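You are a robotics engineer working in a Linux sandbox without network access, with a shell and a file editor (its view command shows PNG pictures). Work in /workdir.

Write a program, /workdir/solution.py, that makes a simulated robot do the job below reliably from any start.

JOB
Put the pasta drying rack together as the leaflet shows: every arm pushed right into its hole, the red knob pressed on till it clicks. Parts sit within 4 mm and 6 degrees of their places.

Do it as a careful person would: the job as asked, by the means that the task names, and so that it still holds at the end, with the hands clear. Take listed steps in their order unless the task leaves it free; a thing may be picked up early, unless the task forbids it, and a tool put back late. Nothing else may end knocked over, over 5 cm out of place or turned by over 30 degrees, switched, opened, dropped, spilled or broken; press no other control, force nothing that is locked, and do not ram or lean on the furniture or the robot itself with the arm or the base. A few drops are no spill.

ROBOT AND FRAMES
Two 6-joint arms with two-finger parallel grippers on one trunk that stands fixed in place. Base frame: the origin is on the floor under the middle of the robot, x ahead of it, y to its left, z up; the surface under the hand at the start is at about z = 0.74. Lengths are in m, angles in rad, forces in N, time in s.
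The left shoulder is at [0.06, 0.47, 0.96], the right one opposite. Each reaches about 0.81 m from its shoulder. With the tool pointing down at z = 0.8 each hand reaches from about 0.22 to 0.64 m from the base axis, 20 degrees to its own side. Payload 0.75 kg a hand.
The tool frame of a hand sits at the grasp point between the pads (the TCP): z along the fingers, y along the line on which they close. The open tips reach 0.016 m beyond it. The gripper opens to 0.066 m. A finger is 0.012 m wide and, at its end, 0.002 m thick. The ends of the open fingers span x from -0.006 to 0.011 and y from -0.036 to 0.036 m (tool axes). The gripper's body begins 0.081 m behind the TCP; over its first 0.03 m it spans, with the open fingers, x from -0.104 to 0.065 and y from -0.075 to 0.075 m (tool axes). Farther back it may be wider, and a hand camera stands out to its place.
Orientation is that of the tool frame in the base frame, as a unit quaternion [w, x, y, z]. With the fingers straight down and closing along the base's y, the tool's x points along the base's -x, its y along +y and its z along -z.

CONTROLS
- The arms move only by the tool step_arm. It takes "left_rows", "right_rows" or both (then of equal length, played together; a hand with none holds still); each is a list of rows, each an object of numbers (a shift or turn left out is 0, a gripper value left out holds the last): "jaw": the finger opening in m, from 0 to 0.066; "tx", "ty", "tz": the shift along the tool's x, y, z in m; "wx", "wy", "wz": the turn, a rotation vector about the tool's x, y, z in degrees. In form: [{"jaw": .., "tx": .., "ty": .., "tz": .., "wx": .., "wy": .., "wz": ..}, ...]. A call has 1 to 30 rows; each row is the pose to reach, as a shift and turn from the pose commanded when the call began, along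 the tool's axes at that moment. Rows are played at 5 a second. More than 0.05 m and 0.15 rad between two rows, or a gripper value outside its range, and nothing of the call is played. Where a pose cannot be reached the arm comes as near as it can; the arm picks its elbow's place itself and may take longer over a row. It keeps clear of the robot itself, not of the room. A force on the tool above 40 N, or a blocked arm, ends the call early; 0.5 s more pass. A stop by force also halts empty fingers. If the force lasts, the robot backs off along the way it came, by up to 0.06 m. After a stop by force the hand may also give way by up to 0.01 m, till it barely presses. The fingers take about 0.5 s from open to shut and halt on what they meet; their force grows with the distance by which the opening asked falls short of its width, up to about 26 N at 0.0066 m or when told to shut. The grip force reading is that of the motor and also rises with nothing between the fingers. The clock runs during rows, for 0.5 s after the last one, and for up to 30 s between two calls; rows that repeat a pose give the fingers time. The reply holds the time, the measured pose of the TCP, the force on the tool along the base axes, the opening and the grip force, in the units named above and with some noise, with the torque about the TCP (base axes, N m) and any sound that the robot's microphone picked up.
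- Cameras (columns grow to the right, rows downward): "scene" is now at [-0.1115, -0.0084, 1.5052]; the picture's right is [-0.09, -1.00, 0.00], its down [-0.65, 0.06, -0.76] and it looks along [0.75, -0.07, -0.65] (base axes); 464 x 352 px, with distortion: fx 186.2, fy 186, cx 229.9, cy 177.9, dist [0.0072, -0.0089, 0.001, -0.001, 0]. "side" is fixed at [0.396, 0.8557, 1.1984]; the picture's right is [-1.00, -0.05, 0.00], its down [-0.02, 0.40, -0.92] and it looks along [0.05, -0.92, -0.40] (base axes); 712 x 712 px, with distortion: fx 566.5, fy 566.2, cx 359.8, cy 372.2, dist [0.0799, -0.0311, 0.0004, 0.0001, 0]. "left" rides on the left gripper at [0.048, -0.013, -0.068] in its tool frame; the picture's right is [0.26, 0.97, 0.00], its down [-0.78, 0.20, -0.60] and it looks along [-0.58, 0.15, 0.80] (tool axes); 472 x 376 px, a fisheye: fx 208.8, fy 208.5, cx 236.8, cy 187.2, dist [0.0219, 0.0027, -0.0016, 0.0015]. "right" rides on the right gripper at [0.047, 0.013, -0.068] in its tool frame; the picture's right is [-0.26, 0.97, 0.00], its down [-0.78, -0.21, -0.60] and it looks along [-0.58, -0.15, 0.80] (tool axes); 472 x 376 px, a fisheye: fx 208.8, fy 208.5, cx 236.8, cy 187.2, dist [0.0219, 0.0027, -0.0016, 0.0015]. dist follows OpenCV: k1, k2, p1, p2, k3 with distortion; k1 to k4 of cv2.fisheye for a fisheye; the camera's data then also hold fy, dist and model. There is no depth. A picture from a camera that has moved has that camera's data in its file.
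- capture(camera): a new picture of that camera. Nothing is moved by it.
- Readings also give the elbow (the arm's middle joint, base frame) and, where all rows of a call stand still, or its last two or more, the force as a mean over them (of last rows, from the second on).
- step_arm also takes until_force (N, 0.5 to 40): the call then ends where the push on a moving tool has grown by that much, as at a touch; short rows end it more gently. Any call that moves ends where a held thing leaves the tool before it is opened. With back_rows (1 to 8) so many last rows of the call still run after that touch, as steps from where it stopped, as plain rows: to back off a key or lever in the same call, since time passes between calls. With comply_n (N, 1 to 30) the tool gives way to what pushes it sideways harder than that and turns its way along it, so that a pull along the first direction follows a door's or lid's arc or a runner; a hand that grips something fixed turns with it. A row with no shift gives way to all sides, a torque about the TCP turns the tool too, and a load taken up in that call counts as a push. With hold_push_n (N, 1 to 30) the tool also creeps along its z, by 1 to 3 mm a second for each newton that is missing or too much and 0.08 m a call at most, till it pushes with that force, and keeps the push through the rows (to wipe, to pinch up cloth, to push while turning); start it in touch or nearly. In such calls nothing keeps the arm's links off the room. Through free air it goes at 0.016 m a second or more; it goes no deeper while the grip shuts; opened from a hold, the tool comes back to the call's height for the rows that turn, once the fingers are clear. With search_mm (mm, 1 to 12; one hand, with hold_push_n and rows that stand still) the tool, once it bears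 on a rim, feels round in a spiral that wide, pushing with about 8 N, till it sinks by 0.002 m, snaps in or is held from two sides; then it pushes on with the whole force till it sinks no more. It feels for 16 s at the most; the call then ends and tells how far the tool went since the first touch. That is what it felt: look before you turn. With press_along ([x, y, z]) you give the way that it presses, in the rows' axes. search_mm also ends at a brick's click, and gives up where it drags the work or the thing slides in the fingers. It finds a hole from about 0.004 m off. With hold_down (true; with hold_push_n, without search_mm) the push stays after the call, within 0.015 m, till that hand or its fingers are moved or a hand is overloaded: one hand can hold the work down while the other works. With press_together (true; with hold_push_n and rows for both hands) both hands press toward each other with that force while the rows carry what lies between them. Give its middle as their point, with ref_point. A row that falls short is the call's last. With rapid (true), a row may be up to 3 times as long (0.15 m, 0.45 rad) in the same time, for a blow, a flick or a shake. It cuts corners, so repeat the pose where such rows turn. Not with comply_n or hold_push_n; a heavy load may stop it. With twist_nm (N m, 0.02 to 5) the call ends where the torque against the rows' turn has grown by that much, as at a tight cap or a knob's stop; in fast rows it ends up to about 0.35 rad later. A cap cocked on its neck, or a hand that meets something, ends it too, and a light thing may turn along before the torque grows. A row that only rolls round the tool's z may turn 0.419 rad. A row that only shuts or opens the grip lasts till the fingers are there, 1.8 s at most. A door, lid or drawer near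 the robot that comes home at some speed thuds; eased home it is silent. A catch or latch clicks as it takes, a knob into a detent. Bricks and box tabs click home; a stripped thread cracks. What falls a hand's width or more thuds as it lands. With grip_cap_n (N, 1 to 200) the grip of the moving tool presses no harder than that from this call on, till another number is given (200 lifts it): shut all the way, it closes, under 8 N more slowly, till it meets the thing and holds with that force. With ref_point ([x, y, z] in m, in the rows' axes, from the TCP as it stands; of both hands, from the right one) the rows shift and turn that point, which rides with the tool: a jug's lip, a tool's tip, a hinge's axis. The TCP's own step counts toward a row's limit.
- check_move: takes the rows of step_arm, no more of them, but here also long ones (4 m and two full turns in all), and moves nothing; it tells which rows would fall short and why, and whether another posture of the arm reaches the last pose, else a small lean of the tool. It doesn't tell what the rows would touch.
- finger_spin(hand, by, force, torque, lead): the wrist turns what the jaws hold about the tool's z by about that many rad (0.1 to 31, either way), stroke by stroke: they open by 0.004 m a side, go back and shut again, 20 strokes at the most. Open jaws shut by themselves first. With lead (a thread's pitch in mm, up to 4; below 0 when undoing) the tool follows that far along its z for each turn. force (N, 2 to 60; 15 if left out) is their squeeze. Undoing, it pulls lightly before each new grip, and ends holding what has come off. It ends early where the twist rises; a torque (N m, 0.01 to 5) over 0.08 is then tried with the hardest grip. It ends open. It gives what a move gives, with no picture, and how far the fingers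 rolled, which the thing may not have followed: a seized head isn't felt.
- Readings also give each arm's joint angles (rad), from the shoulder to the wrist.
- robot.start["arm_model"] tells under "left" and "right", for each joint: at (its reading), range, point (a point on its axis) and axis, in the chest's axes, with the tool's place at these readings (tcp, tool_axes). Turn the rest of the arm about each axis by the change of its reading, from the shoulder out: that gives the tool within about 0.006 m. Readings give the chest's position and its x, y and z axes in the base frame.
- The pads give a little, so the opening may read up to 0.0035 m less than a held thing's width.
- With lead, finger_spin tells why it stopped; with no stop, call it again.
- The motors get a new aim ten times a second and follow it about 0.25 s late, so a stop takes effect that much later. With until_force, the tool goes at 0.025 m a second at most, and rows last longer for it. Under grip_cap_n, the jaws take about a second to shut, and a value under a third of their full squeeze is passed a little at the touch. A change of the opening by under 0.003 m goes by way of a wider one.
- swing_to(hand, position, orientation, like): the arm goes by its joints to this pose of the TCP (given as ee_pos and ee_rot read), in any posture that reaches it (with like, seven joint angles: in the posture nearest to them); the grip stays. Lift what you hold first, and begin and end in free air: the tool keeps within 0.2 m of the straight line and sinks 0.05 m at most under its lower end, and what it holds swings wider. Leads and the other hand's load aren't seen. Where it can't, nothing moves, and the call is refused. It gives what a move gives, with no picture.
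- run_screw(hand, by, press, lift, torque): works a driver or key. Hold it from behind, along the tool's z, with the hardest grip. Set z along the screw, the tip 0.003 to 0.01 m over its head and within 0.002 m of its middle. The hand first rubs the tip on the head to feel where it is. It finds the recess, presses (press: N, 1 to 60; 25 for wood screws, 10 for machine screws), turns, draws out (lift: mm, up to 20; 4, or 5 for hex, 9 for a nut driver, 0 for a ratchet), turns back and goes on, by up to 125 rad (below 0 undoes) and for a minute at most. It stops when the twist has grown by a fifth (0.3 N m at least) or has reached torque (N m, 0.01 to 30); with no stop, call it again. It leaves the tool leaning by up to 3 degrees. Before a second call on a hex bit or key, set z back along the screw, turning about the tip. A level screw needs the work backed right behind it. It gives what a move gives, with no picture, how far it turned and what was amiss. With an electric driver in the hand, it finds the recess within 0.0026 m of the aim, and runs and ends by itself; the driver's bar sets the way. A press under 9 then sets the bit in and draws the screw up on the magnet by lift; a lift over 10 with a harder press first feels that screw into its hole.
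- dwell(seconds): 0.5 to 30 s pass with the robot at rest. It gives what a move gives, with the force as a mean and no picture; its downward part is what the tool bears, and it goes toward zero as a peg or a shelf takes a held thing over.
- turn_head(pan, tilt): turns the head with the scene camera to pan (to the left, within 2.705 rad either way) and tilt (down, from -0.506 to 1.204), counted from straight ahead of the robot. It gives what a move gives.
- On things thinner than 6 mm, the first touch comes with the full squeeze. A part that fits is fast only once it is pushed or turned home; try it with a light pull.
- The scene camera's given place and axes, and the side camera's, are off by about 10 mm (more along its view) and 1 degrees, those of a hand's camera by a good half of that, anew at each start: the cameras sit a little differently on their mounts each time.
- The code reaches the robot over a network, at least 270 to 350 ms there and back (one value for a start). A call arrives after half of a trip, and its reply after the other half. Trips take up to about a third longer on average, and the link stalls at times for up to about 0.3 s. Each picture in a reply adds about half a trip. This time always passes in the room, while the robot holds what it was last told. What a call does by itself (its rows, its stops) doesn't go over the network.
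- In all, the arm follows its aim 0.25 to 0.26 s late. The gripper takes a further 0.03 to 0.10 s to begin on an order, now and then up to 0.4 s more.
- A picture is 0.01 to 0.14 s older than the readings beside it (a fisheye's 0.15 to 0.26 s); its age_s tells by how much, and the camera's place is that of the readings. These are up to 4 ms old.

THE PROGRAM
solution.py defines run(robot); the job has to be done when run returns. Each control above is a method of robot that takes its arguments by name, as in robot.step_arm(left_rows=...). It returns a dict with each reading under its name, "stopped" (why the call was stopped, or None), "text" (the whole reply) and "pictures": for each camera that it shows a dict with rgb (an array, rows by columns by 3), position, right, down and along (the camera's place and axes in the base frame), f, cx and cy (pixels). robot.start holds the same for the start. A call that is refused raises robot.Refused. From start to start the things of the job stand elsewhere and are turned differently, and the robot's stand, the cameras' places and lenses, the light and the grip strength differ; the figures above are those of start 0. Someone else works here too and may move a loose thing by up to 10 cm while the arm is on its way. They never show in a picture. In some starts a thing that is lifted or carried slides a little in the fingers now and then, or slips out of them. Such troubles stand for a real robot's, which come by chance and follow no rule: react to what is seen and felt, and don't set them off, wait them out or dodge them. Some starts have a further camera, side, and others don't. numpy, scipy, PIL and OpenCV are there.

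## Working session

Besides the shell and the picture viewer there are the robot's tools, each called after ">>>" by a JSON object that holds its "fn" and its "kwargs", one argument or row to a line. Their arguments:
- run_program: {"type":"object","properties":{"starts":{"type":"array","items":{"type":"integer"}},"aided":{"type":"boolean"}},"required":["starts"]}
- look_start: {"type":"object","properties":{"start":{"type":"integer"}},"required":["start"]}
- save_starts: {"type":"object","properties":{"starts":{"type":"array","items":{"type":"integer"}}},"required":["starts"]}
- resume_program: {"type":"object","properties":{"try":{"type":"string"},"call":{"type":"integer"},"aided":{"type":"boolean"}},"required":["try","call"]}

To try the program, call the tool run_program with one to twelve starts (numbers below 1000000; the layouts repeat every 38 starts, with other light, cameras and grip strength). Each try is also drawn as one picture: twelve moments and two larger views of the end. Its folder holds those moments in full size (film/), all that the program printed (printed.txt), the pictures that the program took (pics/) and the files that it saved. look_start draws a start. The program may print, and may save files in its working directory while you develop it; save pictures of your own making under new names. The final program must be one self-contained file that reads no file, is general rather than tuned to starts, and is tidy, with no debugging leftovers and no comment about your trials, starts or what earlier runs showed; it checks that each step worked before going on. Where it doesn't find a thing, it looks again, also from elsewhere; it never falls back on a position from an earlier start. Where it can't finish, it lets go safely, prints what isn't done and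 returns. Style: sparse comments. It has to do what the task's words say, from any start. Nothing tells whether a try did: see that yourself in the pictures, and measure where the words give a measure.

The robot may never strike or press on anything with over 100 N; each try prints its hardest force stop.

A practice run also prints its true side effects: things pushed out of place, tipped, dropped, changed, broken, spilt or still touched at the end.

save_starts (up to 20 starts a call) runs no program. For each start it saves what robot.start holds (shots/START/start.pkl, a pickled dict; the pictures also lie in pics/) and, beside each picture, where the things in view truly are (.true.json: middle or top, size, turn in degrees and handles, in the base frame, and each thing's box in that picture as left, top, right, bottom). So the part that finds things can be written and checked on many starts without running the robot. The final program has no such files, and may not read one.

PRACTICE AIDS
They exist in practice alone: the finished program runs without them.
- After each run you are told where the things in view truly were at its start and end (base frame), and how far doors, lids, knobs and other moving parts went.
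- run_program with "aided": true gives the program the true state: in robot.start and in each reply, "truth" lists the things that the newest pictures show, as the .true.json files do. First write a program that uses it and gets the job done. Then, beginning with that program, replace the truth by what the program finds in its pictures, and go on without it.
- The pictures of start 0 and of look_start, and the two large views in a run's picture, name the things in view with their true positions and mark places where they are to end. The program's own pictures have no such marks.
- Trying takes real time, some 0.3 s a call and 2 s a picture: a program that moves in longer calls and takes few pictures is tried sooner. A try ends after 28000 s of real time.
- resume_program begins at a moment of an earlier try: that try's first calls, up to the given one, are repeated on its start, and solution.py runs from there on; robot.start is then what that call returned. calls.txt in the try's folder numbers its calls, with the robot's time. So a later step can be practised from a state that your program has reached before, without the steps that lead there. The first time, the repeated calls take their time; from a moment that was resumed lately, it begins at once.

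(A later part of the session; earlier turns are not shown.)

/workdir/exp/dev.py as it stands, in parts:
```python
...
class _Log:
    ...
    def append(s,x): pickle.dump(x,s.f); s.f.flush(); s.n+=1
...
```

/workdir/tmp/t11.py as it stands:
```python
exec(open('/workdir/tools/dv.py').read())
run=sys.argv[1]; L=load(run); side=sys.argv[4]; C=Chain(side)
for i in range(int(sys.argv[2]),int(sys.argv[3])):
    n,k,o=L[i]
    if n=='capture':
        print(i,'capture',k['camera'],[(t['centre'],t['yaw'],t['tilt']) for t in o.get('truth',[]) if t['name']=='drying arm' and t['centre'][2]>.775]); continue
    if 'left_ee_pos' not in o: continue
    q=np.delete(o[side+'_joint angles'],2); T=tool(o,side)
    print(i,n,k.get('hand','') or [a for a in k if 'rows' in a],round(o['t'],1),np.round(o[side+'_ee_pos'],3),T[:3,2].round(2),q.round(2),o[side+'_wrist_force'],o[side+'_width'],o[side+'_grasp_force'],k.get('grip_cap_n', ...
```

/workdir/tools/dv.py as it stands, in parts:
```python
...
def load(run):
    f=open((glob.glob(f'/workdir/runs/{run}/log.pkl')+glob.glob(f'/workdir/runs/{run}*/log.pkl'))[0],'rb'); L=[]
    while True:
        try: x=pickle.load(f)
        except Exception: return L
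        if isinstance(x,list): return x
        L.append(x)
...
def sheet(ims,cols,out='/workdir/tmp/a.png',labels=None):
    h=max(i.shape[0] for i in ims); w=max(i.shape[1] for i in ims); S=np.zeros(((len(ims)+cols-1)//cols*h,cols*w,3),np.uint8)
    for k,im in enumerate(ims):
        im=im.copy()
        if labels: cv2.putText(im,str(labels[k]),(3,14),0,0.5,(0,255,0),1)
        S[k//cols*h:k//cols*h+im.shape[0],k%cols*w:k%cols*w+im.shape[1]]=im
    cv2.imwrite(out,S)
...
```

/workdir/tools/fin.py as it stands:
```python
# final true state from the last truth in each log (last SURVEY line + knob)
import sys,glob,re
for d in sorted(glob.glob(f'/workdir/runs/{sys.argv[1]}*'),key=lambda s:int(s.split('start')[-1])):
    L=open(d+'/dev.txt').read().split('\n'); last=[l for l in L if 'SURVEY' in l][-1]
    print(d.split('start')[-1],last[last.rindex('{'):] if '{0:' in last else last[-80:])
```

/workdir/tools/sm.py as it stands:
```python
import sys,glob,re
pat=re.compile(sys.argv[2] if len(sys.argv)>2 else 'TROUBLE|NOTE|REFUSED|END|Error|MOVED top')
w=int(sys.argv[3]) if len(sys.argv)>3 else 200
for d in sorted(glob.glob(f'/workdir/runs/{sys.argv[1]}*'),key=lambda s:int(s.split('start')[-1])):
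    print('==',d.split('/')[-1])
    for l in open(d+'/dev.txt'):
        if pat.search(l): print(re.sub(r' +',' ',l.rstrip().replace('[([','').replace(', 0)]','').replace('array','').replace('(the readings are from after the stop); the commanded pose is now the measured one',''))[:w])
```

>>> {"fn": "run_program", "kwargs": {
  "starts": [266,267,268,269,270,271,272,273,274,275,290,292],
  "aided": true
}}

```text
start 266: the program ran to its end; ended at 1097 s after 735 calls; force stops 0; side effects: none; picture: runs/057_start266/film.png
truly, at the start (base frame, m): rack foot middle [0.412, 0.001, 0.753], turned 110.0 degrees; rack post middle [0.695, 0.236, 0.862], turned -60.0 degrees; drying arm middle [0.393, 0.295, 0.77], turned -99.0 degrees; drying arm middle [0.424, -0.346, 0.77], turned -64.0 degrees; drying arm middle [0.441, 0.288, 0.77], turned -99.0 degrees; drying arm middle [0.467, -0.325, 0.77], turned -64.0 degrees; drying arm middle [0.488, 0.28, 0.77], turned -99.0 degrees; drying arm middle [0.51, -0.304, 0.77], turned -64.0 degrees; drying arm middle [0.535, 0.273, 0.77], turned -99.0 degrees; drying arm middle [0.553, -0.283, 0.77], turned -64.0 degrees; top knob middle [0.615, -0.248, 0.773], turned 112.0 degrees; drying board middle [0.518, 0.276, 0.756], turned -99.0 degrees; drying board middle [0.535, -0.291, 0.754], turned -64.0 degrees
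truly, at the end (base frame, m): rack foot middle [0.452, 0.009, 0.753], turned 62.0 degrees; rack post middle [0.452, 0.009, 0.867], turned -118.0 degrees; drying arm middle [0.516, 0.027, 0.864], turned 16.0 degrees; drying arm middle [0.392, 0.038, 0.881], turned 154.0 degrees; drying arm middle [0.471, -0.055, 0.898], turned -74.0 degrees; drying arm middle [0.422, -0.051, 0.848], turned -117.0 degrees; drying arm middle [0.389, -0.012, 0.931], turned -162.0 degrees; drying arm middle [0.484, 0.067, 0.914], turned 61.0 degrees; drying arm middle [0.434, 0.072, 0.964], turned -74.0 degrees; drying arm middle [0.511, -0.023, 0.947], turned -29.0 degrees; top knob middle [0.452, 0.009, 1.0], turned 173.0 degrees
The rack is put together.

start 267: the program ran to its end; ended at 948 s after 665 calls; force stops 0; side effects: none; picture: runs/057_start267/film.png
truly, at the start (base frame, m): rack foot middle [0.599, -0.068, 0.753], turned 26.0 degrees; rack post middle [0.58, 0.299, 0.874], turned -107.0 degrees; drying arm middle [0.333, 0.178, 0.77], turned -71.0 degrees; drying arm middle [0.351, -0.37, 0.77], turned -90.0 degrees; drying arm middle [0.379, 0.193, 0.77], turned -71.0 degrees; drying arm middle [0.399, -0.37, 0.77], turned -90.0 degrees; drying arm middle [0.424, 0.209, 0.77], turned -71.0 degrees; drying arm middle [0.447, -0.37, 0.77], turned -90.0 degrees; drying arm middle [0.469, 0.225, 0.77], turned -71.0 degrees; drying arm middle [0.495, -0.37, 0.77], turned -90.0 degrees; top knob middle [0.65, -0.32, 0.761], turned 125.0 degrees; drying board middle [0.453, 0.219, 0.756], turned -71.0 degrees
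truly, at the end (base frame, m): rack foot middle [0.469, -0.024, 0.753], turned -76.0 degrees; rack post middle [0.469, -0.024, 0.867], turned 14.0 degrees; drying arm middle [0.534, -0.009, 0.848], turned 12.0 degrees; drying arm middle [0.412, 0.01, 0.865], turned -31.0 degrees; drying arm middle [0.455, 0.041, 0.947], turned 102.0 degrees; drying arm middle [0.503, 0.034, 0.898], turned -121.0 degrees; drying arm middle [0.404, -0.04, 0.914], turned -166.0 degrees; drying arm middle [0.435, -0.081, 0.964], turned 59.0 degrees; drying arm middle [0.483, -0.089, 0.881], turned 103.0 degrees; drying arm middle [0.526, -0.057, 0.931], turned 150.0 degrees; top knob middle [0.469, -0.024, 1.0], turned 122.0 degrees; drying board middle [0.475, -0.37, 0.754], turned -90.0 degrees
The rack is put together.

start 268: the program ran to its end; ended at 1162 s after 828 calls; force stops 0; side effects: none; picture: runs/057_start268/film.png
truly, at the start (base frame, m): rack foot middle [0.388, 0.034, 0.753], turned -103.0 degrees; rack post middle [0.661, 0.045, 0.862], turned 81.0 degrees; drying arm middle [0.315, 0.308, 0.77], turned -86.0 degrees; drying arm middle [0.343, -0.256, 0.77], turned -87.0 degrees; drying arm middle [0.363, 0.312, 0.77], turned -86.0 degrees; drying arm middle [0.391, -0.254, 0.77], turned -87.0 degrees; drying arm middle [0.411, 0.315, 0.77], turned -86.0 degrees; drying arm middle [0.439, -0.251, 0.77], turned -87.0 degrees; drying arm middle [0.459, 0.319, 0.77], turned -86.0 degrees; drying arm middle [0.487, -0.249, 0.77], turned -87.0 degrees; top knob middle [0.658, -0.237, 0.761], turned 89.0 degrees; drying board middle [0.441, 0.318, 0.756], turned -86.0 degrees; drying board middle [0.467, -0.25, 0.754], turned -87.0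 degrees
truly, at the end (base frame, m): rack foot middle [0.452, -0.002, 0.753], turned -167.0 degrees; rack post middle [0.452, -0.002, 0.867], turned 13.0 degrees; drying arm middle [0.517, 0.012, 0.848], turned 12.0 degrees; drying arm middle [0.395, 0.032, 0.865], turned -31.0 degrees; drying arm middle [0.465, -0.067, 0.881], turned -79.0 degrees; drying arm middle [0.487, 0.055, 0.898], turned -121.0 degrees; drying arm middle [0.388, -0.018, 0.914], turned -166.0 degrees; drying arm middle [0.508, -0.038, 0.931], turned 147.0 degrees; drying arm middle [0.438, 0.063, 0.947], turned 102.0 degrees; drying arm middle [0.418, -0.059, 0.964], turned -121.0 degrees; top knob middle [0.452, -0.002, 1.0], turned 103.0 degrees; drying board middle [0.441, 0.318, 0.756], turned -86.0 degrees; drying board middle [0.47, -0.249, 0.754], turned -87.0 degrees
The rack is put together.

start 269: the program ran to its end; ended at 1113 s after 765 calls; force stops 0; side effects: none; picture: runs/057_start269/film.png
truly, at the start (base frame, m): rack foot middle [0.547, 0.104, 0.753], turned 2.0 degrees; rack post middle [0.427, 0.226, 0.862], turned -167.0 degrees; drying arm middle [0.469, 0.308, 0.77], turned -87.0 degrees; drying arm middle [0.479, -0.259, 0.77], turned -93.0 degrees; drying arm middle [0.517, 0.311, 0.77], turned -87.0 degrees; drying arm middle [0.527, -0.261, 0.77], turned -93.0 degrees; drying arm middle [0.565, 0.314, 0.77], turned -87.0 degrees; drying arm middle [0.575, -0.264, 0.77], turned -93.0 degrees; drying arm middle [0.613, 0.317, 0.77], turned -87.0 degrees; drying arm middle [0.623, -0.266, 0.77], turned -93.0 degrees; top knob middle [0.73, -0.298, 0.773], turned 30.0 degrees; drying board middle [0.595, 0.316, 0.756],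 turned -87.0 degrees
truly, at the end (base frame, m): rack foot middle [0.474, -0.008, 0.753], turned -72.0 degrees; rack post middle [0.474, -0.007, 0.867], turned 17.0 degrees; drying arm middle [0.537, 0.014, 0.848], turned -161.0 degrees; drying arm middle [0.504, 0.052, 0.898], turned -117.0 degrees; drying arm middle [0.495, -0.071, 0.881], turned 108.0 degrees; drying arm middle [0.415, 0.022, 0.865], turned 154.0 degrees; drying arm middle [0.41, -0.026, 0.914], turned 16.0 degrees; drying arm middle [0.533, -0.038, 0.931], turned -28.0 degrees; drying arm middle [0.454, 0.056, 0.947], turned -72.0 degrees; drying arm middle [0.444, -0.067, 0.964], turned -117.0 degrees; top knob middle [0.474, -0.007, 1.0], turned 62.0 degrees
The rack is put together.

start 270: the program ran to its end; ended at 881 s after 640 calls; force stops 0; side effects: none; picture: runs/057_start270/film.png
truly, at the start (base frame, m): rack foot middle [0.451, 0.028, 0.753], turned -68.0 degrees; rack post middle [0.609, 0.153, 0.862], turned 158.0 degrees; drying arm middle [0.411, 0.304, 0.77], turned -88.0 degrees; drying arm middle [0.414, -0.197, 0.77], turned -113.0 degrees; drying arm middle [0.459, 0.306, 0.77], turned -88.0 degrees; drying arm middle [0.458, -0.216, 0.77], turned -113.0 degrees; drying arm middle [0.507, 0.307, 0.77], turned -88.0 degrees; drying arm middle [0.502, -0.236, 0.77], turned -113.0 degrees; drying arm middle [0.555, 0.308, 0.77], turned -88.0 degrees; drying arm middle [0.546, -0.255, 0.77], turned -113.0 degrees; top knob middle [0.626, -0.32, 0.773], turned 14.0 degrees; drying board middle [0.537, 0.308, 0.756], turned -88.0 degrees; drying board middle [0.528, -0.247, 0.754], turned -113.0 degrees
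truly, at the end (base frame, m): rack foot middle [0.464, 0.034, 0.753], turned -164.0 degrees; rack post middle [0.464, 0.034, 0.867], turned 16.0 degrees; drying arm middle [0.4, 0.015, 0.914], turned -163.0 degrees; drying arm middle [0.495, 0.093, 0.898], turned -118.0 degrees; drying arm middle [0.447, 0.098, 0.947], turned 105.0 degrees; drying arm middle [0.432, -0.023, 0.964], turned -120.0 degrees; drying arm middle [0.528, 0.052, 0.848], turned -164.0 degrees; drying arm middle [0.522, 0.002, 0.931], turned -29.0 degrees; drying arm middle [0.481, -0.03, 0.881], turned 105.0 degrees; drying arm middle [0.405, 0.066, 0.865], turned 152.0 degrees; top knob middle [0.464, 0.034, 1.0], turned 14.0 degrees
The rack is put together.

start 271: the program ran to its end; ended at 1045 s after 727 calls; force stops 0; side effects: none; picture: runs/057_start271/film.png
truly, at the start (base frame, m): rack foot middle [0.555, -0.079, 0.753], turned -137.0 degrees; rack post middle [0.646, 0.076, 0.862], turned -164.0 degrees; drying arm middle [0.325, 0.224, 0.77], turned -89.0 degrees; drying arm middle [0.335, -0.376, 0.77], turned -84.0 degrees; drying arm middle [0.373, 0.225, 0.77], turned -89.0 degrees; drying arm middle [0.383, -0.371, 0.77], turned -84.0 degrees; drying arm middle [0.421, 0.225, 0.77], turned -89.0 degrees; drying arm middle [0.43, -0.367, 0.77], turned -84.0 degrees; drying arm middle [0.469, 0.225, 0.77], turned -89.0 degrees; drying arm middle [0.478, -0.362, 0.77], turned -84.0 degrees; top knob middle [0.605, -0.394, 0.773], turned 122.0 degrees; drying board middle [0.451, 0.225, 0.756], turned -89.0 degrees; drying board middle [0.458, -0.364, 0.754], turned -84.0 degrees
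truly, at the end (base frame, m): rack foot middle [0.456, -0.013, 0.753], turned -127.0 degrees; rack post middle [0.456, -0.013, 0.867], turned -127.0 degrees; drying arm middle [0.522, -0.005, 0.865], turned 6.0 degrees; drying arm middle [0.51, -0.052, 0.947], turned 144.0 degrees; drying arm middle [0.391, -0.021, 0.931], turned -173.0 degrees; drying arm middle [0.496, 0.04, 0.914], turned -127.0 degrees; drying arm middle [0.448, 0.053, 0.964], turned 97.0 degrees; drying arm middle [0.402, 0.026, 0.881], turned -36.0 degrees; drying arm middle [0.466, -0.078, 0.898], turned -81.0 degrees; drying arm middle [0.417, -0.066, 0.848], turned 54.0 degrees; top knob middle [0.456, -0.013, 1.0], turned 113.0 degrees; drying board middle [0.46, -0.364, 0.754], turned -84.0 degrees
The rack is put together.

start 272: the program ran to its end; ended at 1203 s after 849 calls; force stops 0; side effects: none; picture: runs/057_start272/film.png
truly, at the start (base frame, m): rack foot middle [0.511, 0.115, 0.753], turned 180.0 degrees; rack post middle [0.638, 0.08, 0.862], turned -158.0 degrees; drying arm middle [0.399, 0.376, 0.77], turned -91.0 degrees; drying arm middle [0.406, -0.173, 0.77], turned -107.0 degrees; drying arm middle [0.447, 0.375, 0.77], turned -91.0 degrees; drying arm middle [0.452, -0.188, 0.77], turned -107.0 degrees; drying arm middle [0.495, 0.375, 0.77], turned -91.0 degrees; drying arm middle [0.498, -0.202, 0.77], turned -107.0 degrees; drying arm middle [0.543, 0.374, 0.77], turned -91.0 degrees; drying arm middle [0.544, -0.216, 0.77], turned -107.0 degrees; top knob middle [0.618, -0.183, 0.773], turned 30.0 degrees; drying board middle [0.525, 0.374, 0.756], turned -91.0 degrees; drying board middle [0.524, -0.21, 0.754], turned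 -107.0 degrees
truly, at the end (base frame, m): rack foot middle [0.456, 0.033, 0.753], turned 138.0 degrees; rack post middle [0.456, 0.033, 0.867], turned -132.0 degrees; drying arm middle [0.522, 0.039, 0.865], turned 5.0 degrees; drying arm middle [0.506, -0.01, 0.947], turned -41.0 degrees; drying arm middle [0.459, -0.033, 0.898], turned -87.0 degrees; drying arm middle [0.5, 0.083, 0.914], turned 48.0 degrees; drying arm middle [0.39, 0.032, 0.931], turned -179.0 degrees; drying arm middle [0.405, 0.076, 0.881], turned 140.0 degrees; drying arm middle [0.452, 0.1, 0.964], turned -87.0 degrees; drying arm middle [0.412, -0.016, 0.848], turned -131.0 degrees; top knob middle [0.822, -0.522, 0.758], turned -14.0 degrees; drying board middle [0.523, 0.374, 0.756], turned -91.0 degrees
Stopped because the knob is out of reach. Not done: pressing on the knob.

start 273: the program ran to its end; ended at 969 s after 675 calls; force stops 0; side effects: none; picture: runs/057_start273/film.png
truly, at the start (base frame, m): rack foot middle [0.442, 0.156, 0.753], turned 104.0 degrees; rack post middle [0.658, 0.297, 0.862], turned 164.0 degrees; drying arm middle [0.341, 0.379, 0.77], turned -90.0 degrees; drying arm middle [0.34, -0.203, 0.77], turned -85.0 degrees; drying arm middle [0.389, 0.379, 0.77], turned -90.0 degrees; drying arm middle [0.387, -0.199, 0.77], turned -85.0 degrees; drying arm middle [0.437, 0.379, 0.77], turned -90.0 degrees; drying arm middle [0.435, -0.195, 0.77], turned -85.0 degrees; drying arm middle [0.485, 0.38, 0.77], turned -90.0 degrees; drying arm middle [0.483, -0.191, 0.77], turned -85.0 degrees; top knob middle [0.611, -0.184, 0.773], turned 107.0 degrees; drying board middle [0.467, 0.38, 0.756], turned -90.0 degrees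; drying board middle [0.463, -0.192, 0.754], turned -85.0 degrees
truly, at the end (base frame, m): rack foot middle [0.45, 0.036, 0.753], turned 11.0 degrees; rack post middle [0.45, 0.036, 0.867], turned 11.0 degrees; drying arm middle [0.461, -0.03, 0.881], turned -80.0 degrees; drying arm middle [0.394, 0.071, 0.865], turned -32.0 degrees; drying arm middle [0.439, 0.101, 0.947], turned 100.0 degrees; drying arm middle [0.487, 0.09, 0.898], turned -125.0 degrees; drying arm middle [0.385, 0.023, 0.914], turned -169.0 degrees; drying arm middle [0.412, -0.019, 0.964], turned -124.0 degrees; drying arm middle [0.515, 0.047, 0.848], turned 9.0 degrees; drying arm middle [0.504, -0.002, 0.931], turned -35.0 degrees; top knob middle [0.45, 0.036, 1.0], turned 103.0 degrees; drying board middle [0.465, 0.38, 0.756], turned -90.0 degrees
The rack is put together.

start 274: the program ran to its end; ended at 1175 s after 821 calls; force stops 0; side effects: none; picture: runs/057_start274/film.png
truly, at the start (base frame, m): rack foot middle [0.473, 0.133, 0.753], turned -92.0 degrees; rack post middle [0.649, 0.117, 0.862], turned -18.0 degrees; drying arm middle [0.351, 0.364, 0.77], turned -87.0 degrees; drying arm middle [0.377, -0.207, 0.77], turned -91.0 degrees; drying arm middle [0.399, 0.366, 0.77], turned -87.0 degrees; drying arm middle [0.425, -0.208, 0.77], turned -91.0 degrees; drying arm middle [0.447, 0.368, 0.77], turned -87.0 degrees; drying arm middle [0.473, -0.209, 0.77], turned -91.0 degrees; drying arm middle [0.495, 0.37, 0.77], turned -87.0 degrees; drying arm middle [0.521, -0.21, 0.77], turned -91.0 degrees; top knob middle [0.64, -0.178, 0.773], turned -103.0 degrees; drying board middle [0.477, 0.369, 0.756], turned -87.0 degrees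; drying board middle [0.501, -0.21, 0.754], turned -91.0 degrees
truly, at the end (base frame, m): rack foot middle [0.451, 0.014, 0.753], turned -118.0 degrees; rack post middle [0.451, 0.014, 0.867], turned -117.0 degrees; drying arm middle [0.514, 0.033, 0.865], turned 16.0 degrees; drying arm middle [0.481, 0.073, 0.914], turned -117.0 degrees; drying arm middle [0.388, -0.006, 0.931], turned -162.0 degrees; drying arm middle [0.51, -0.016, 0.947], turned -27.0 degrees; drying arm middle [0.432, 0.077, 0.964], turned 107.0 degrees; drying arm middle [0.391, 0.043, 0.881], turned 154.0 degrees; drying arm middle [0.47, -0.049, 0.898], turned -73.0 degrees; drying arm middle [0.422, -0.046, 0.848], turned -116.0 degrees; top knob middle [0.451, 0.014, 1.0], turned -55.0 degrees; drying board middle [0.476, 0.37, 0.756], turned -87.0 degrees
The rack is put together.

start 275: the program ran to its end; ended at 1290 s after 890 calls; force stops 0; side effects: none; picture: runs/057_start275/film.png
truly, at the start (base frame, m): rack foot middle [0.558, 0.087, 0.753], turned 136.0 degrees; rack post middle [0.444, 0.302, 0.862], turned -50.0 degrees; drying arm middle [0.349, 0.43, 0.77], turned -90.0 degrees; drying arm middle [0.363, -0.166, 0.77], turned -92.0 degrees; drying arm middle [0.397, 0.43, 0.77], turned -90.0 degrees; drying arm middle [0.411, -0.167, 0.77], turned -92.0 degrees; drying arm middle [0.445, 0.43, 0.77], turned -90.0 degrees; drying arm middle [0.459, -0.168, 0.77], turned -92.0 degrees; drying arm middle [0.493, 0.43, 0.77], turned -90.0 degrees; drying arm middle [0.507, -0.17, 0.77], turned -92.0 degrees; top knob middle [0.636, -0.175, 0.773], turned -118.0 degrees; drying board middle [0.487, -0.169, 0.754], turned -92.0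 degrees; drying board middle [0.475, 0.43, 0.756], turned -90.0 degrees
truly, at the end (base frame, m): rack foot middle [0.461, 0.064, 0.753], turned 151.0 degrees; rack post middle [0.461, 0.064, 0.867], turned -118.0 degrees; drying arm middle [0.442, 0.128, 0.964], turned 106.0 degrees; drying arm middle [0.492, 0.123, 0.914], turned -118.0 degrees; drying arm middle [0.397, 0.046, 0.931], turned -164.0 degrees; drying arm middle [0.519, 0.033, 0.947], turned -28.0 degrees; drying arm middle [0.48, 0.001, 0.898], turned -73.0 degrees; drying arm middle [0.402, 0.095, 0.881], turned 152.0 degrees; drying arm middle [0.524, 0.083, 0.865], turned 16.0 degrees; drying arm middle [0.43, 0.005, 0.848], turned -117.0 degrees; top knob middle [0.461, 0.064, 1.0], turned -39.0 degrees; drying board middle [0.473, 0.43, 0.756], turned -90.0 degrees
The rack is put together.

start 290: the program ran to its end; ended at 1049 s after 720 calls; force stops 0; side effects: none; picture: runs/057_start290/film.png
truly, at the start (base frame, m): rack foot middle [0.463, -0.111, 0.753], turned 108.0 degrees; rack post middle [0.318, 0.054, 0.862], turned 103.0 degrees; drying arm middle [0.319, 0.221, 0.77], turned -96.0 degrees; drying arm middle [0.301, -0.37, 0.77], turned -90.0 degrees; drying arm middle [0.367, 0.215, 0.77], turned -96.0 degrees; drying arm middle [0.349, -0.37, 0.77], turned -90.0 degrees; drying arm middle [0.414, 0.21, 0.77], turned -96.0 degrees; drying arm middle [0.397, -0.37, 0.77], turned -90.0 degrees; drying arm middle [0.462, 0.204, 0.77], turned -96.0 degrees; drying arm middle [0.445, -0.37, 0.77], turned -90.0 degrees; top knob middle [0.611, -0.363, 0.761], turned -164.0 degrees; drying board middle [0.444, 0.207, 0.756], turned -96.0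 degrees
truly, at the end (base frame, m): rack foot middle [0.459, -0.03, 0.753], turned 17.0 degrees; rack post middle [0.459, -0.03, 0.867], turned 17.0 degrees; drying arm middle [0.522, -0.011, 0.848], turned 17.0 degrees; drying arm middle [0.518, -0.059, 0.931], turned 154.0 degrees; drying arm middle [0.395, -0.05, 0.914], turned -163.0 degrees; drying arm middle [0.43, -0.09, 0.964], turned 64.0 degrees; drying arm middle [0.441, 0.034, 0.947], turned 106.0 degrees; drying arm middle [0.401, 0.002, 0.865], turned -29.0 degrees; drying arm middle [0.477, -0.094, 0.881], turned 106.0 degrees; drying arm middle [0.489, 0.03, 0.897], turned -117.0 degrees; top knob middle [0.459, -0.03, 1.0], turned -179.0 degrees; drying board middle [0.425, -0.37, 0.754], turned -90.0 degrees
The rack is put together.

start 292: the program ran to its end; ended at 1060 s after 782 calls; force stops 0; side effects: none; picture: runs/057_start292/film.png
truly, at the start (base frame, m): rack foot middle [0.479, 0.072, 0.753], turned -61.0 degrees; rack post middle [0.306, 0.171, 0.862], turned 121.0 degrees; drying arm middle [0.338, 0.326, 0.77], turned -93.0 degrees; drying arm middle [0.325, -0.238, 0.77], turned -92.0 degrees; drying arm middle [0.386, 0.323, 0.77], turned -93.0 degrees; drying arm middle [0.373, -0.24, 0.77], turned -92.0 degrees; drying arm middle [0.434, 0.321, 0.77], turned -93.0 degrees; drying arm middle [0.421, -0.242, 0.77], turned -92.0 degrees; drying arm middle [0.482, 0.319, 0.77], turned -93.0 degrees; drying arm middle [0.469, -0.244, 0.77], turned -92.0 degrees; top knob middle [0.621, -0.19, 0.761], turned 121.0 degrees; drying board middle [0.464, 0.32, 0.756], turned -93.0 degrees; drying board middle [0.449, -0.243, 0.754], turned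 -92.0 degrees
truly, at the end (base frame, m): rack foot middle [0.461, -0.006, 0.753], turned -165.0 degrees; rack post middle [0.461, -0.006, 0.867], turned 14.0 degrees; drying arm middle [0.526, 0.009, 0.848], turned 13.0 degrees; drying arm middle [0.404, 0.027, 0.865], turned -30.0 degrees; drying arm middle [0.476, -0.071, 0.881], turned -77.0 degrees; drying arm middle [0.497, 0.051, 0.898], turned -122.0 degrees; drying arm middle [0.397, -0.023, 0.914], turned -165.0 degrees; drying arm middle [0.519, -0.04, 0.93], turned 150.0 degrees; drying arm middle [0.444, 0.058, 0.947], turned 105.0 degrees; drying arm middle [0.428, -0.063, 0.964], turned -121.0 degrees; top knob middle [0.461, -0.006, 1.0], turned 165.0 degrees; drying board middle [0.462, 0.32, 0.756], turned -93.0 degrees; drying board middle [0.45, -0.243, 0.754], turned -92.0 degrees
The rack is put together.
```

```bash
cd /workdir; python3 tools/sm.py 057 'TROUBLE|NOTE(?!.*snap)|REFUSED|Error|MOVED top|PUT BACK|wider|STRAYS' 170; python3 tools/fin.py 057; awk '/STEP set_knob/{f=1} f' runs/057_start272/dev.txt | cut -c1-200 | head -60
```

```text
== 057_start266
== 057_start267
== 057_start268
 79 TROUBLE Trouble('the post faces another way than it seemed to') [('set_post', 1739), ('enter', 1223), ('measure', 1160), ('check_spiral', 1144)]
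 86 TROUBLE Stuck("the post can't be brought to its hole like this") [('set_post', 1737), ('bring', 1661)]
 412 wider held arm 0.59 0.79 1.3 13.1 [-3.3 0.2 -1.6 0.6 12.8 -0. ] [-1. 1.1 -6.1 2. 2.4 0. ]
 415 wider held arm 0.65 0.84 5.8 15.3 [-1.9 0.3 -1. 0.4 9.3 0. ] [-0.6 0.6 -4. 1.5 2.6 0. ]
== 057_start269
 184 TROUBLE Trouble("arm 1 wouldn't go right in") [('set_dowel', 1885), ('seat_dowel', 1874)]
== 057_start270
 319 NOTE step_arm ['stopped in row 2 (right hand): the held thing left the tool; the commanded pose is now the measured one']
== 057_start271
== 057_start272
 687 wider held arm 0.58 0.80 6.8 15.8 [-9.9 0.2 0.6 1.4 -2.9 -0. ] [ 1.2 -1.8 -7.7 1. -1.6 -0. ]
 770 NOTE swing_to ['heard: thud', 'stopped (right hand): the held thing left the tool; the commanded pose is now the measured one']
 771 TROUBLE Trouble('the right arm was stopped on its way') [('set_knob', 1909), ('press_knob', 1892), ('bring', 1670), ('travel', 945), ('sweep', 936)]
 777 MOVED top knob [ 0.62 -0.183 0.827] [ 0.822 -0.522 0.758] 103
 777 TROUBLE Trouble('the knob is out of reach') [('set_knob', 1909), ('press_knob', 1891), ('fetch_any', 1600)]
 780 TROUBLE Trouble('the knob is out of reach') [('set_knob', 1909), ('press_knob', 1891), ('fetch_any', 1600)]
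 800 TROUBLE Unseen("the knob wasn't seen where it should be") [('set_knob', 1909), ('press_knob', 1891), ('fetch_any', 1601), ('fetch', 1587), ('g', 2021), ('close_on', 
 812 TROUBLE Unseen("the knob wasn't seen where it should be") [('set_knob', 1909), ('press_knob', 1891), ('fetch_any', 1601), ('fetch', 1575), ('g', 2021), ('recognise',
 825 TROUBLE Trouble('the knob is out of reach') [('set_knob', 1909), ('press_knob', 1891), ('fetch_any', 1600)]
 834 TROUBLE Unseen("the knob wasn't seen where it should be") [('set_knob', 1909), ('press_knob', 1891), ('fetch_any', 1601), ('fetch', 1575), ('g', 2021), ('recognise',
 847 TROUBLE Trouble('the knob is out of reach') [('set_knob', 1909), ('press_knob', 1891), ('fetch_any', 1600)]
== 057_start273
== 057_start274
 732 TROUBLE Trouble("the arm wouldn't go in") [('set_dowel', 1884), ('insert_dowel', 1837), ('enter', 1229)]
== 057_start275
 397 NOTE step_arm ['stopped in row 2 (left hand): the held thing left the tool; the commanded pose is now the measured one']
 735 TROUBLE Trouble("the arm wouldn't go in") [('set_dowel', 1884), ('insert_dowel', 1837), ('enter', 1229)]
== 057_start290
 566 NOTE step_arm ['stopped in row 6 (left hand): the held thing left the tool; the commanded pose is now the measured one']
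== 057_start292
266 {0: 27.9, 1: 28.5, 2: 28.4, 3: 28.5, 4: 28.8, 5: 28.6, 6: 28.8, 7: 29.5}
267 {0: 28.5, 1: 28.6, 2: 28.5, 3: 28.6, 4: 28.3, 5: 29.1, 6: 28.5, 7: 29.5}
268 {0: 28.5, 1: 28.6, 2: 28.7, 3: 28.1, 4: 29.3, 5: 28.4, 6: 28.7, 7: 29.5}
269 {0: 28.3, 1: 27.9, 2: 28.6, 3: 27.9, 4: 28.5, 5: 28.8, 6: 27.9, 7: 28.8}
270 {0: 28.5, 1: 28.4, 2: 29.0, 3: 29.2, 4: 28.2, 5: 29.1, 6: 28.8, 7: 28.3}
271 {0: 29.2, 1: 28.6, 2: 29.2, 3: 29.2, 4: 28.6, 5: 29.5, 6: 28.4, 7: 28.5}
272 {0: 29.1, 1: 28.7, 2: 28.3, 3: 28.9, 4: 28.4, 5: 29.0, 6: 29.1, 7: 27.9}
273 {0: 29.1, 1: 29.0, 2: 28.1, 3: 29.5, 4: 28.7, 5: 29.0, 6: 29.1, 7: 28.1}
274 {0: 28.4, 1: 29.5, 2: 27.9, 3: 28.2, 4: 28.8, 5: 27.9, 6: 28.8, 7: 29.2}
275 {0: 28.4, 1: 29.2, 2: 28.4, 3: 29.2, 4: 28.4, 5: 28.5, 6: 29.2, 7: 28.2}
290 {0: 29.2, 1: 28.8, 2: 28.5, 3: 28.4, 4: 27.9, 5: 28.8, 6: 28.5, 7: 28.8}
292 {0: 28.3, 1: 29.1, 2: 28.3, 3: 29.0, 4: 28.5, 5: 27.8, 6: 28.8, 7: 28.6}
 746 STEP set_knob ()
 751 SURVEY t=1060 real=1040 foot [0.46  0.028] [([0.456, 0.033, 0.753], 138.0, 0)] {'post': 0, 'arm': 0, 'knob': 1, 'stray arm': 0} {0: 29.1, 1: 28.7, 2: 28.3, 3: 28.9, 4: 28.4, 5: 29.0, 6: 29.1, 7: 
 754   knob seen [ 0.6238 -0.1841  0.7838] tilt 2 head 51 [([0.619, -0.183, 0.773], 30.0, 0)]
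 757   knob seen [ 0.6252 -0.1852  0.7813] tilt 1 head 28 [([0.619, -0.183, 0.773], 30.0, 0)]
 758    see knob 0.69 0 [ 1.2 -1.  -2.4  1.3  0.  -0.4]
 764   gripped right knob 0.0333 [ 0.7 -0.   0.1 -0.2  0.1  0.1]
 766    see held knob 0.93 0 [-1.  -0.2 -0.4 -0.1 -1.5 -0. ]
 770 NOTE swing_to ['heard: thud', 'stopped (right hand): the held thing left the tool; the commanded pose is now the measured one']
 771 TROUBLE Trouble('the right arm was stopped on its way') [('set_knob', 1909), ('press_knob', 1892), ('bring', 1670), ('travel', 945), ('sweep', 936)]
 777 MOVED top knob [ 0.62  -0.183  0.827] [ 0.822 -0.522  0.758] 103
 777 SURVEY t=1100 real=1072 foot [0.46  0.028] [([0.456, 0.033, 0.753], 138.0, 0)] {'post': 0, 'arm': 0, 'knob': 1, 'stray arm': 0} {0: 29.1, 1: 28.7, 2: 28.3, 3: 28.9, 4: 28.4, 5: 29.0, 6: 29.1, 7: 
 777 TROUBLE Trouble('the knob is out of reach') [('set_knob', 1909), ('press_knob', 1891), ('fetch_any', 1600)]
 780 SURVEY t=1104 real=1075 foot [0.46  0.028] [([0.456, 0.033, 0.753], 138.0, 0)] {'post': 0, 'arm': 0, 'knob': 1, 'stray arm': 0} {0: 29.1, 1: 28.7, 2: 28.3, 3: 28.9, 4: 28.4, 5: 29.0, 6: 29.1, 7: 
 780 TROUBLE Trouble('the knob is out of reach') [('set_knob', 1909), ('press_knob', 1891), ('fetch_any', 1600)]
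 783 SURVEY t=1107 real=1077 foot [0.46  0.028] [([0.456, 0.033, 0.753], 138.0, 0)] {'post': 0, 'arm': 0, 'knob': 1, 'stray arm': 0} {0: 29.1, 1: 28.7, 2: 28.3, 3: 28.9, 4: 28.4, 5: 29.0, 6: 29.1, 7: 
 790   seek knob 1
 793    see knob 0.59 0 [-0.   0.4  0.4 -1.1 -0.1 -0. ]
 793   knob seen [0.2756 0.4866 0.7621] tilt 2 head 97 [([0.822, -0.522, 0.758], -14.0, 103)]
 799    see knob 0.46 0 [-0.2 -0.1 -0.4  1.1 -0.8  0. ]
 799   knob seen [0.2898 0.4604 0.7567] tilt 2 head -140 [([0.822, -0.522, 0.758], -14.0, 103)]
 800    see knob 0.43 3 [ 6.8 14.4  3.7  3.3 -1.4 -1.8]
 800 TROUBLE Unseen("the knob wasn't seen where it should be") [('set_knob', 1909), ('press_knob', 1891), ('fetch_any', 1601), ('fetch', 1587), ('g', 2021), ('close_on', 1552), ('locate', 2040), ('loc
 807 SURVEY t=1144 real=1102 foot [0.46  0.028] [([0.456, 0.033, 0.753], 138.0, 0)] {'post': 0, 'arm': 0, 'knob': 1, 'stray arm': 0} {0: 29.1, 1: 28.7, 2: 28.3, 3: 28.9, 4: 28.4, 5: 29.0, 6: 29.1, 7: 
 809   seek knob 1
 812    see knob 0.43 0 [ 0.   0.8 -1.5 -0.2  0.2  0. ]
 812 TROUBLE Unseen("the knob wasn't seen where it should be") [('set_knob', 1909), ('press_knob', 1891), ('fetch_any', 1601), ('fetch', 1575), ('g', 2021), ('recognise', 1498), ('locate', 2040), ('lo
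 818 SURVEY t=1160 real=1115 foot [0.46  0.028] [([0.456, 0.033, 0.753], 138.0, 0)] {'post': 0, 'arm': 0, 'knob': 1, 'stray arm': 0} {0: 29.1, 1: 28.7, 2: 28.3, 3: 28.9, 4: 28.4, 5: 29.0, 6: 29.1, 7: 
 825   seek knob 1
 825 TROUBLE Trouble('the knob is out of reach') [('set_knob', 1909), ('press_knob', 1891), ('fetch_any', 1600)]
 829 SURVEY t=1174 real=1124 foot [0.46  0.028] [([0.456, 0.033, 0.753], 138.0, 0)] {'post': 0, 'arm': 0, 'knob': 1, 'stray arm': 0} {0: 29.1, 1: 28.7, 2: 28.3, 3: 28.9, 4: 28.4, 5: 29.0, 6: 29.1, 7: 
 831   seek knob 1
 834    see knob 0.41 1 [ 0.5 -1.5 -2.9  0.2  1.  -0. ]
 834 TROUBLE Unseen("the knob wasn't seen where it should be") [('set_knob', 1909), ('press_knob', 1891), ('fetch_any', 1601), ('fetch', 1575), ('g', 2021), ('recognise', 1498), ('locate', 2040), ('lo
 840 SURVEY t=1191 real=1135 foot [0.46  0.028] [([0.456, 0.033, 0.753], 138.0, 0)] {'post': 0, 'arm': 0, 'knob': 1, 'stray arm': 0} {0: 29.1, 1: 28.7, 2: 28.3, 3: 28.9, 4: 28.4, 5: 29.0, 6: 29.1, 7: 
 847   seek knob 2
 847 TROUBLE Trouble('the knob is out of reach') [('set_knob', 1909), ('press_knob', 1891), ('fetch_any', 1600)]
 849 STEP stand_clear ()
 849 END real=1143 {'step_arm': 521, 'swing_to': 245, 'capture': 229, 'turn_head': 12}
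```

```bash
cd /workdir && python3 tmp/t11.py 057_start272 762 773 right | cut -c1-220; python3 - <<'E'
exec(open('/workdir/tools/dv.py').read())
L=load('057_start272')
for i in range(762,773):
    n,k,o=L[i]
    if n=='swing_to': print(i,k['hand'],np.round(k['position'],3),o['t'])
ims=[];lab=[]
for c in (766,769,777,793):
    while not L[c][2]['pictures']: c-=1
    p=list(L[c][2]['pictures'].values())[0]; ims.append(cv2.resize(p['rgb'][...,::-1].copy(),None,fx=1.5,fy=1.5)); lab.append(c)
sheet(ims,2,labels=lab)
E
```

```text
762 step_arm ['right_rows'] 1076.5 [ 0.62  -0.182  0.789] [ 0.82 -0.   -0.58] [ 0.63  0.88  1.44 -1.61  0.5   2.  ] [-10.9, -6.5, 6.0] 0.0416 0.0 200 
763 step_arm ['right_rows'] 1078.3 [ 0.62  -0.182  0.789] [ 0.82 -0.   -0.58] [ 0.63  0.88  1.43 -1.61  0.5   2.  ] [-6.8, -4.8, 5.3] 0.0341 3.4 4 
764 step_arm ['right_rows'] 1079.5 [ 0.62  -0.182  0.789] [ 0.82 -0.   -0.58] [ 0.63  0.88  1.43 -1.61  0.5   2.  ] [-6.9, -4.5, 3.6] 0.0333 20.9 200 
765 step_arm ['right_rows'] 1082.1 [ 0.621 -0.183  0.84 ] [ 0.82 -0.01 -0.57] [ 0.63  0.77  1.45 -1.44  0.52  1.81] [10.0, 6.2, -9.2] 0.0333 20.2  
766 capture right [([0.522, 0.039, 0.865], 5.0, 11), ([0.506, -0.01, 0.947], -41.0, 12), ([0.459, -0.033, 0.898], -87.0, 12), ([0.5, 0.083, 0.914], 48.0, 12), ([0.39, 0.032, 0.931], -179.0, 12), ([0.405, 0.076, 0.881], 1
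767 swing_to left 1085.4 [ 0.621 -0.183  0.841] [ 0.82 -0.01 -0.57] [ 0.63  0.76  1.45 -1.44  0.52  1.81] [8.3, 6.2, -7.8] 0.0333 20.8  
768 step_arm ['left_rows'] 1086.9 [ 0.621 -0.183  0.841] [ 0.82 -0.01 -0.57] [ 0.63  0.76  1.45 -1.44  0.52  1.81] [9.4, 5.8, -8.8] 0.0333 20.2 200 
769 capture left [([0.522, 0.039, 0.865], 5.0, 11), ([0.506, -0.01, 0.947], -41.0, 12), ([0.459, -0.033, 0.898], -87.0, 12), ([0.5, 0.083, 0.914], 48.0, 12), ([0.39, 0.032, 0.931], -179.0, 12), ([0.405, 0.076, 0.881], 14
770 swing_to right 1090.7 [ 0.709 -0.229  1.125] [ 0.98  0.12 -0.17] [ 0.45  0.54  1.13 -1.33  0.33  1.16] [0.2, -0.4, 1.1] 0.0 16.2  STOP
771 swing_to right 1091.7 [ 0.709 -0.229  1.123] [ 0.98  0.11 -0.17] [ 0.45  0.54  1.13 -1.31  0.34  1.14] [-5.7, -4.7, -2.1] 0.0 16.7  
772 step_arm ['left_rows'] 1092.9 [ 0.709 -0.228  1.125] [ 0.98  0.12 -0.17] [ 0.45  0.54  1.13 -1.32  0.34  1.15] [-7.3, -4.6, -2.7] 0.0 16.8 200 
767 left [0.43  0.133 1.048] 1085.4
770 right [ 0.704 -0.228  1.158] 1090.7
771 right [ 0.707 -0.228  1.146] 1091.7
```

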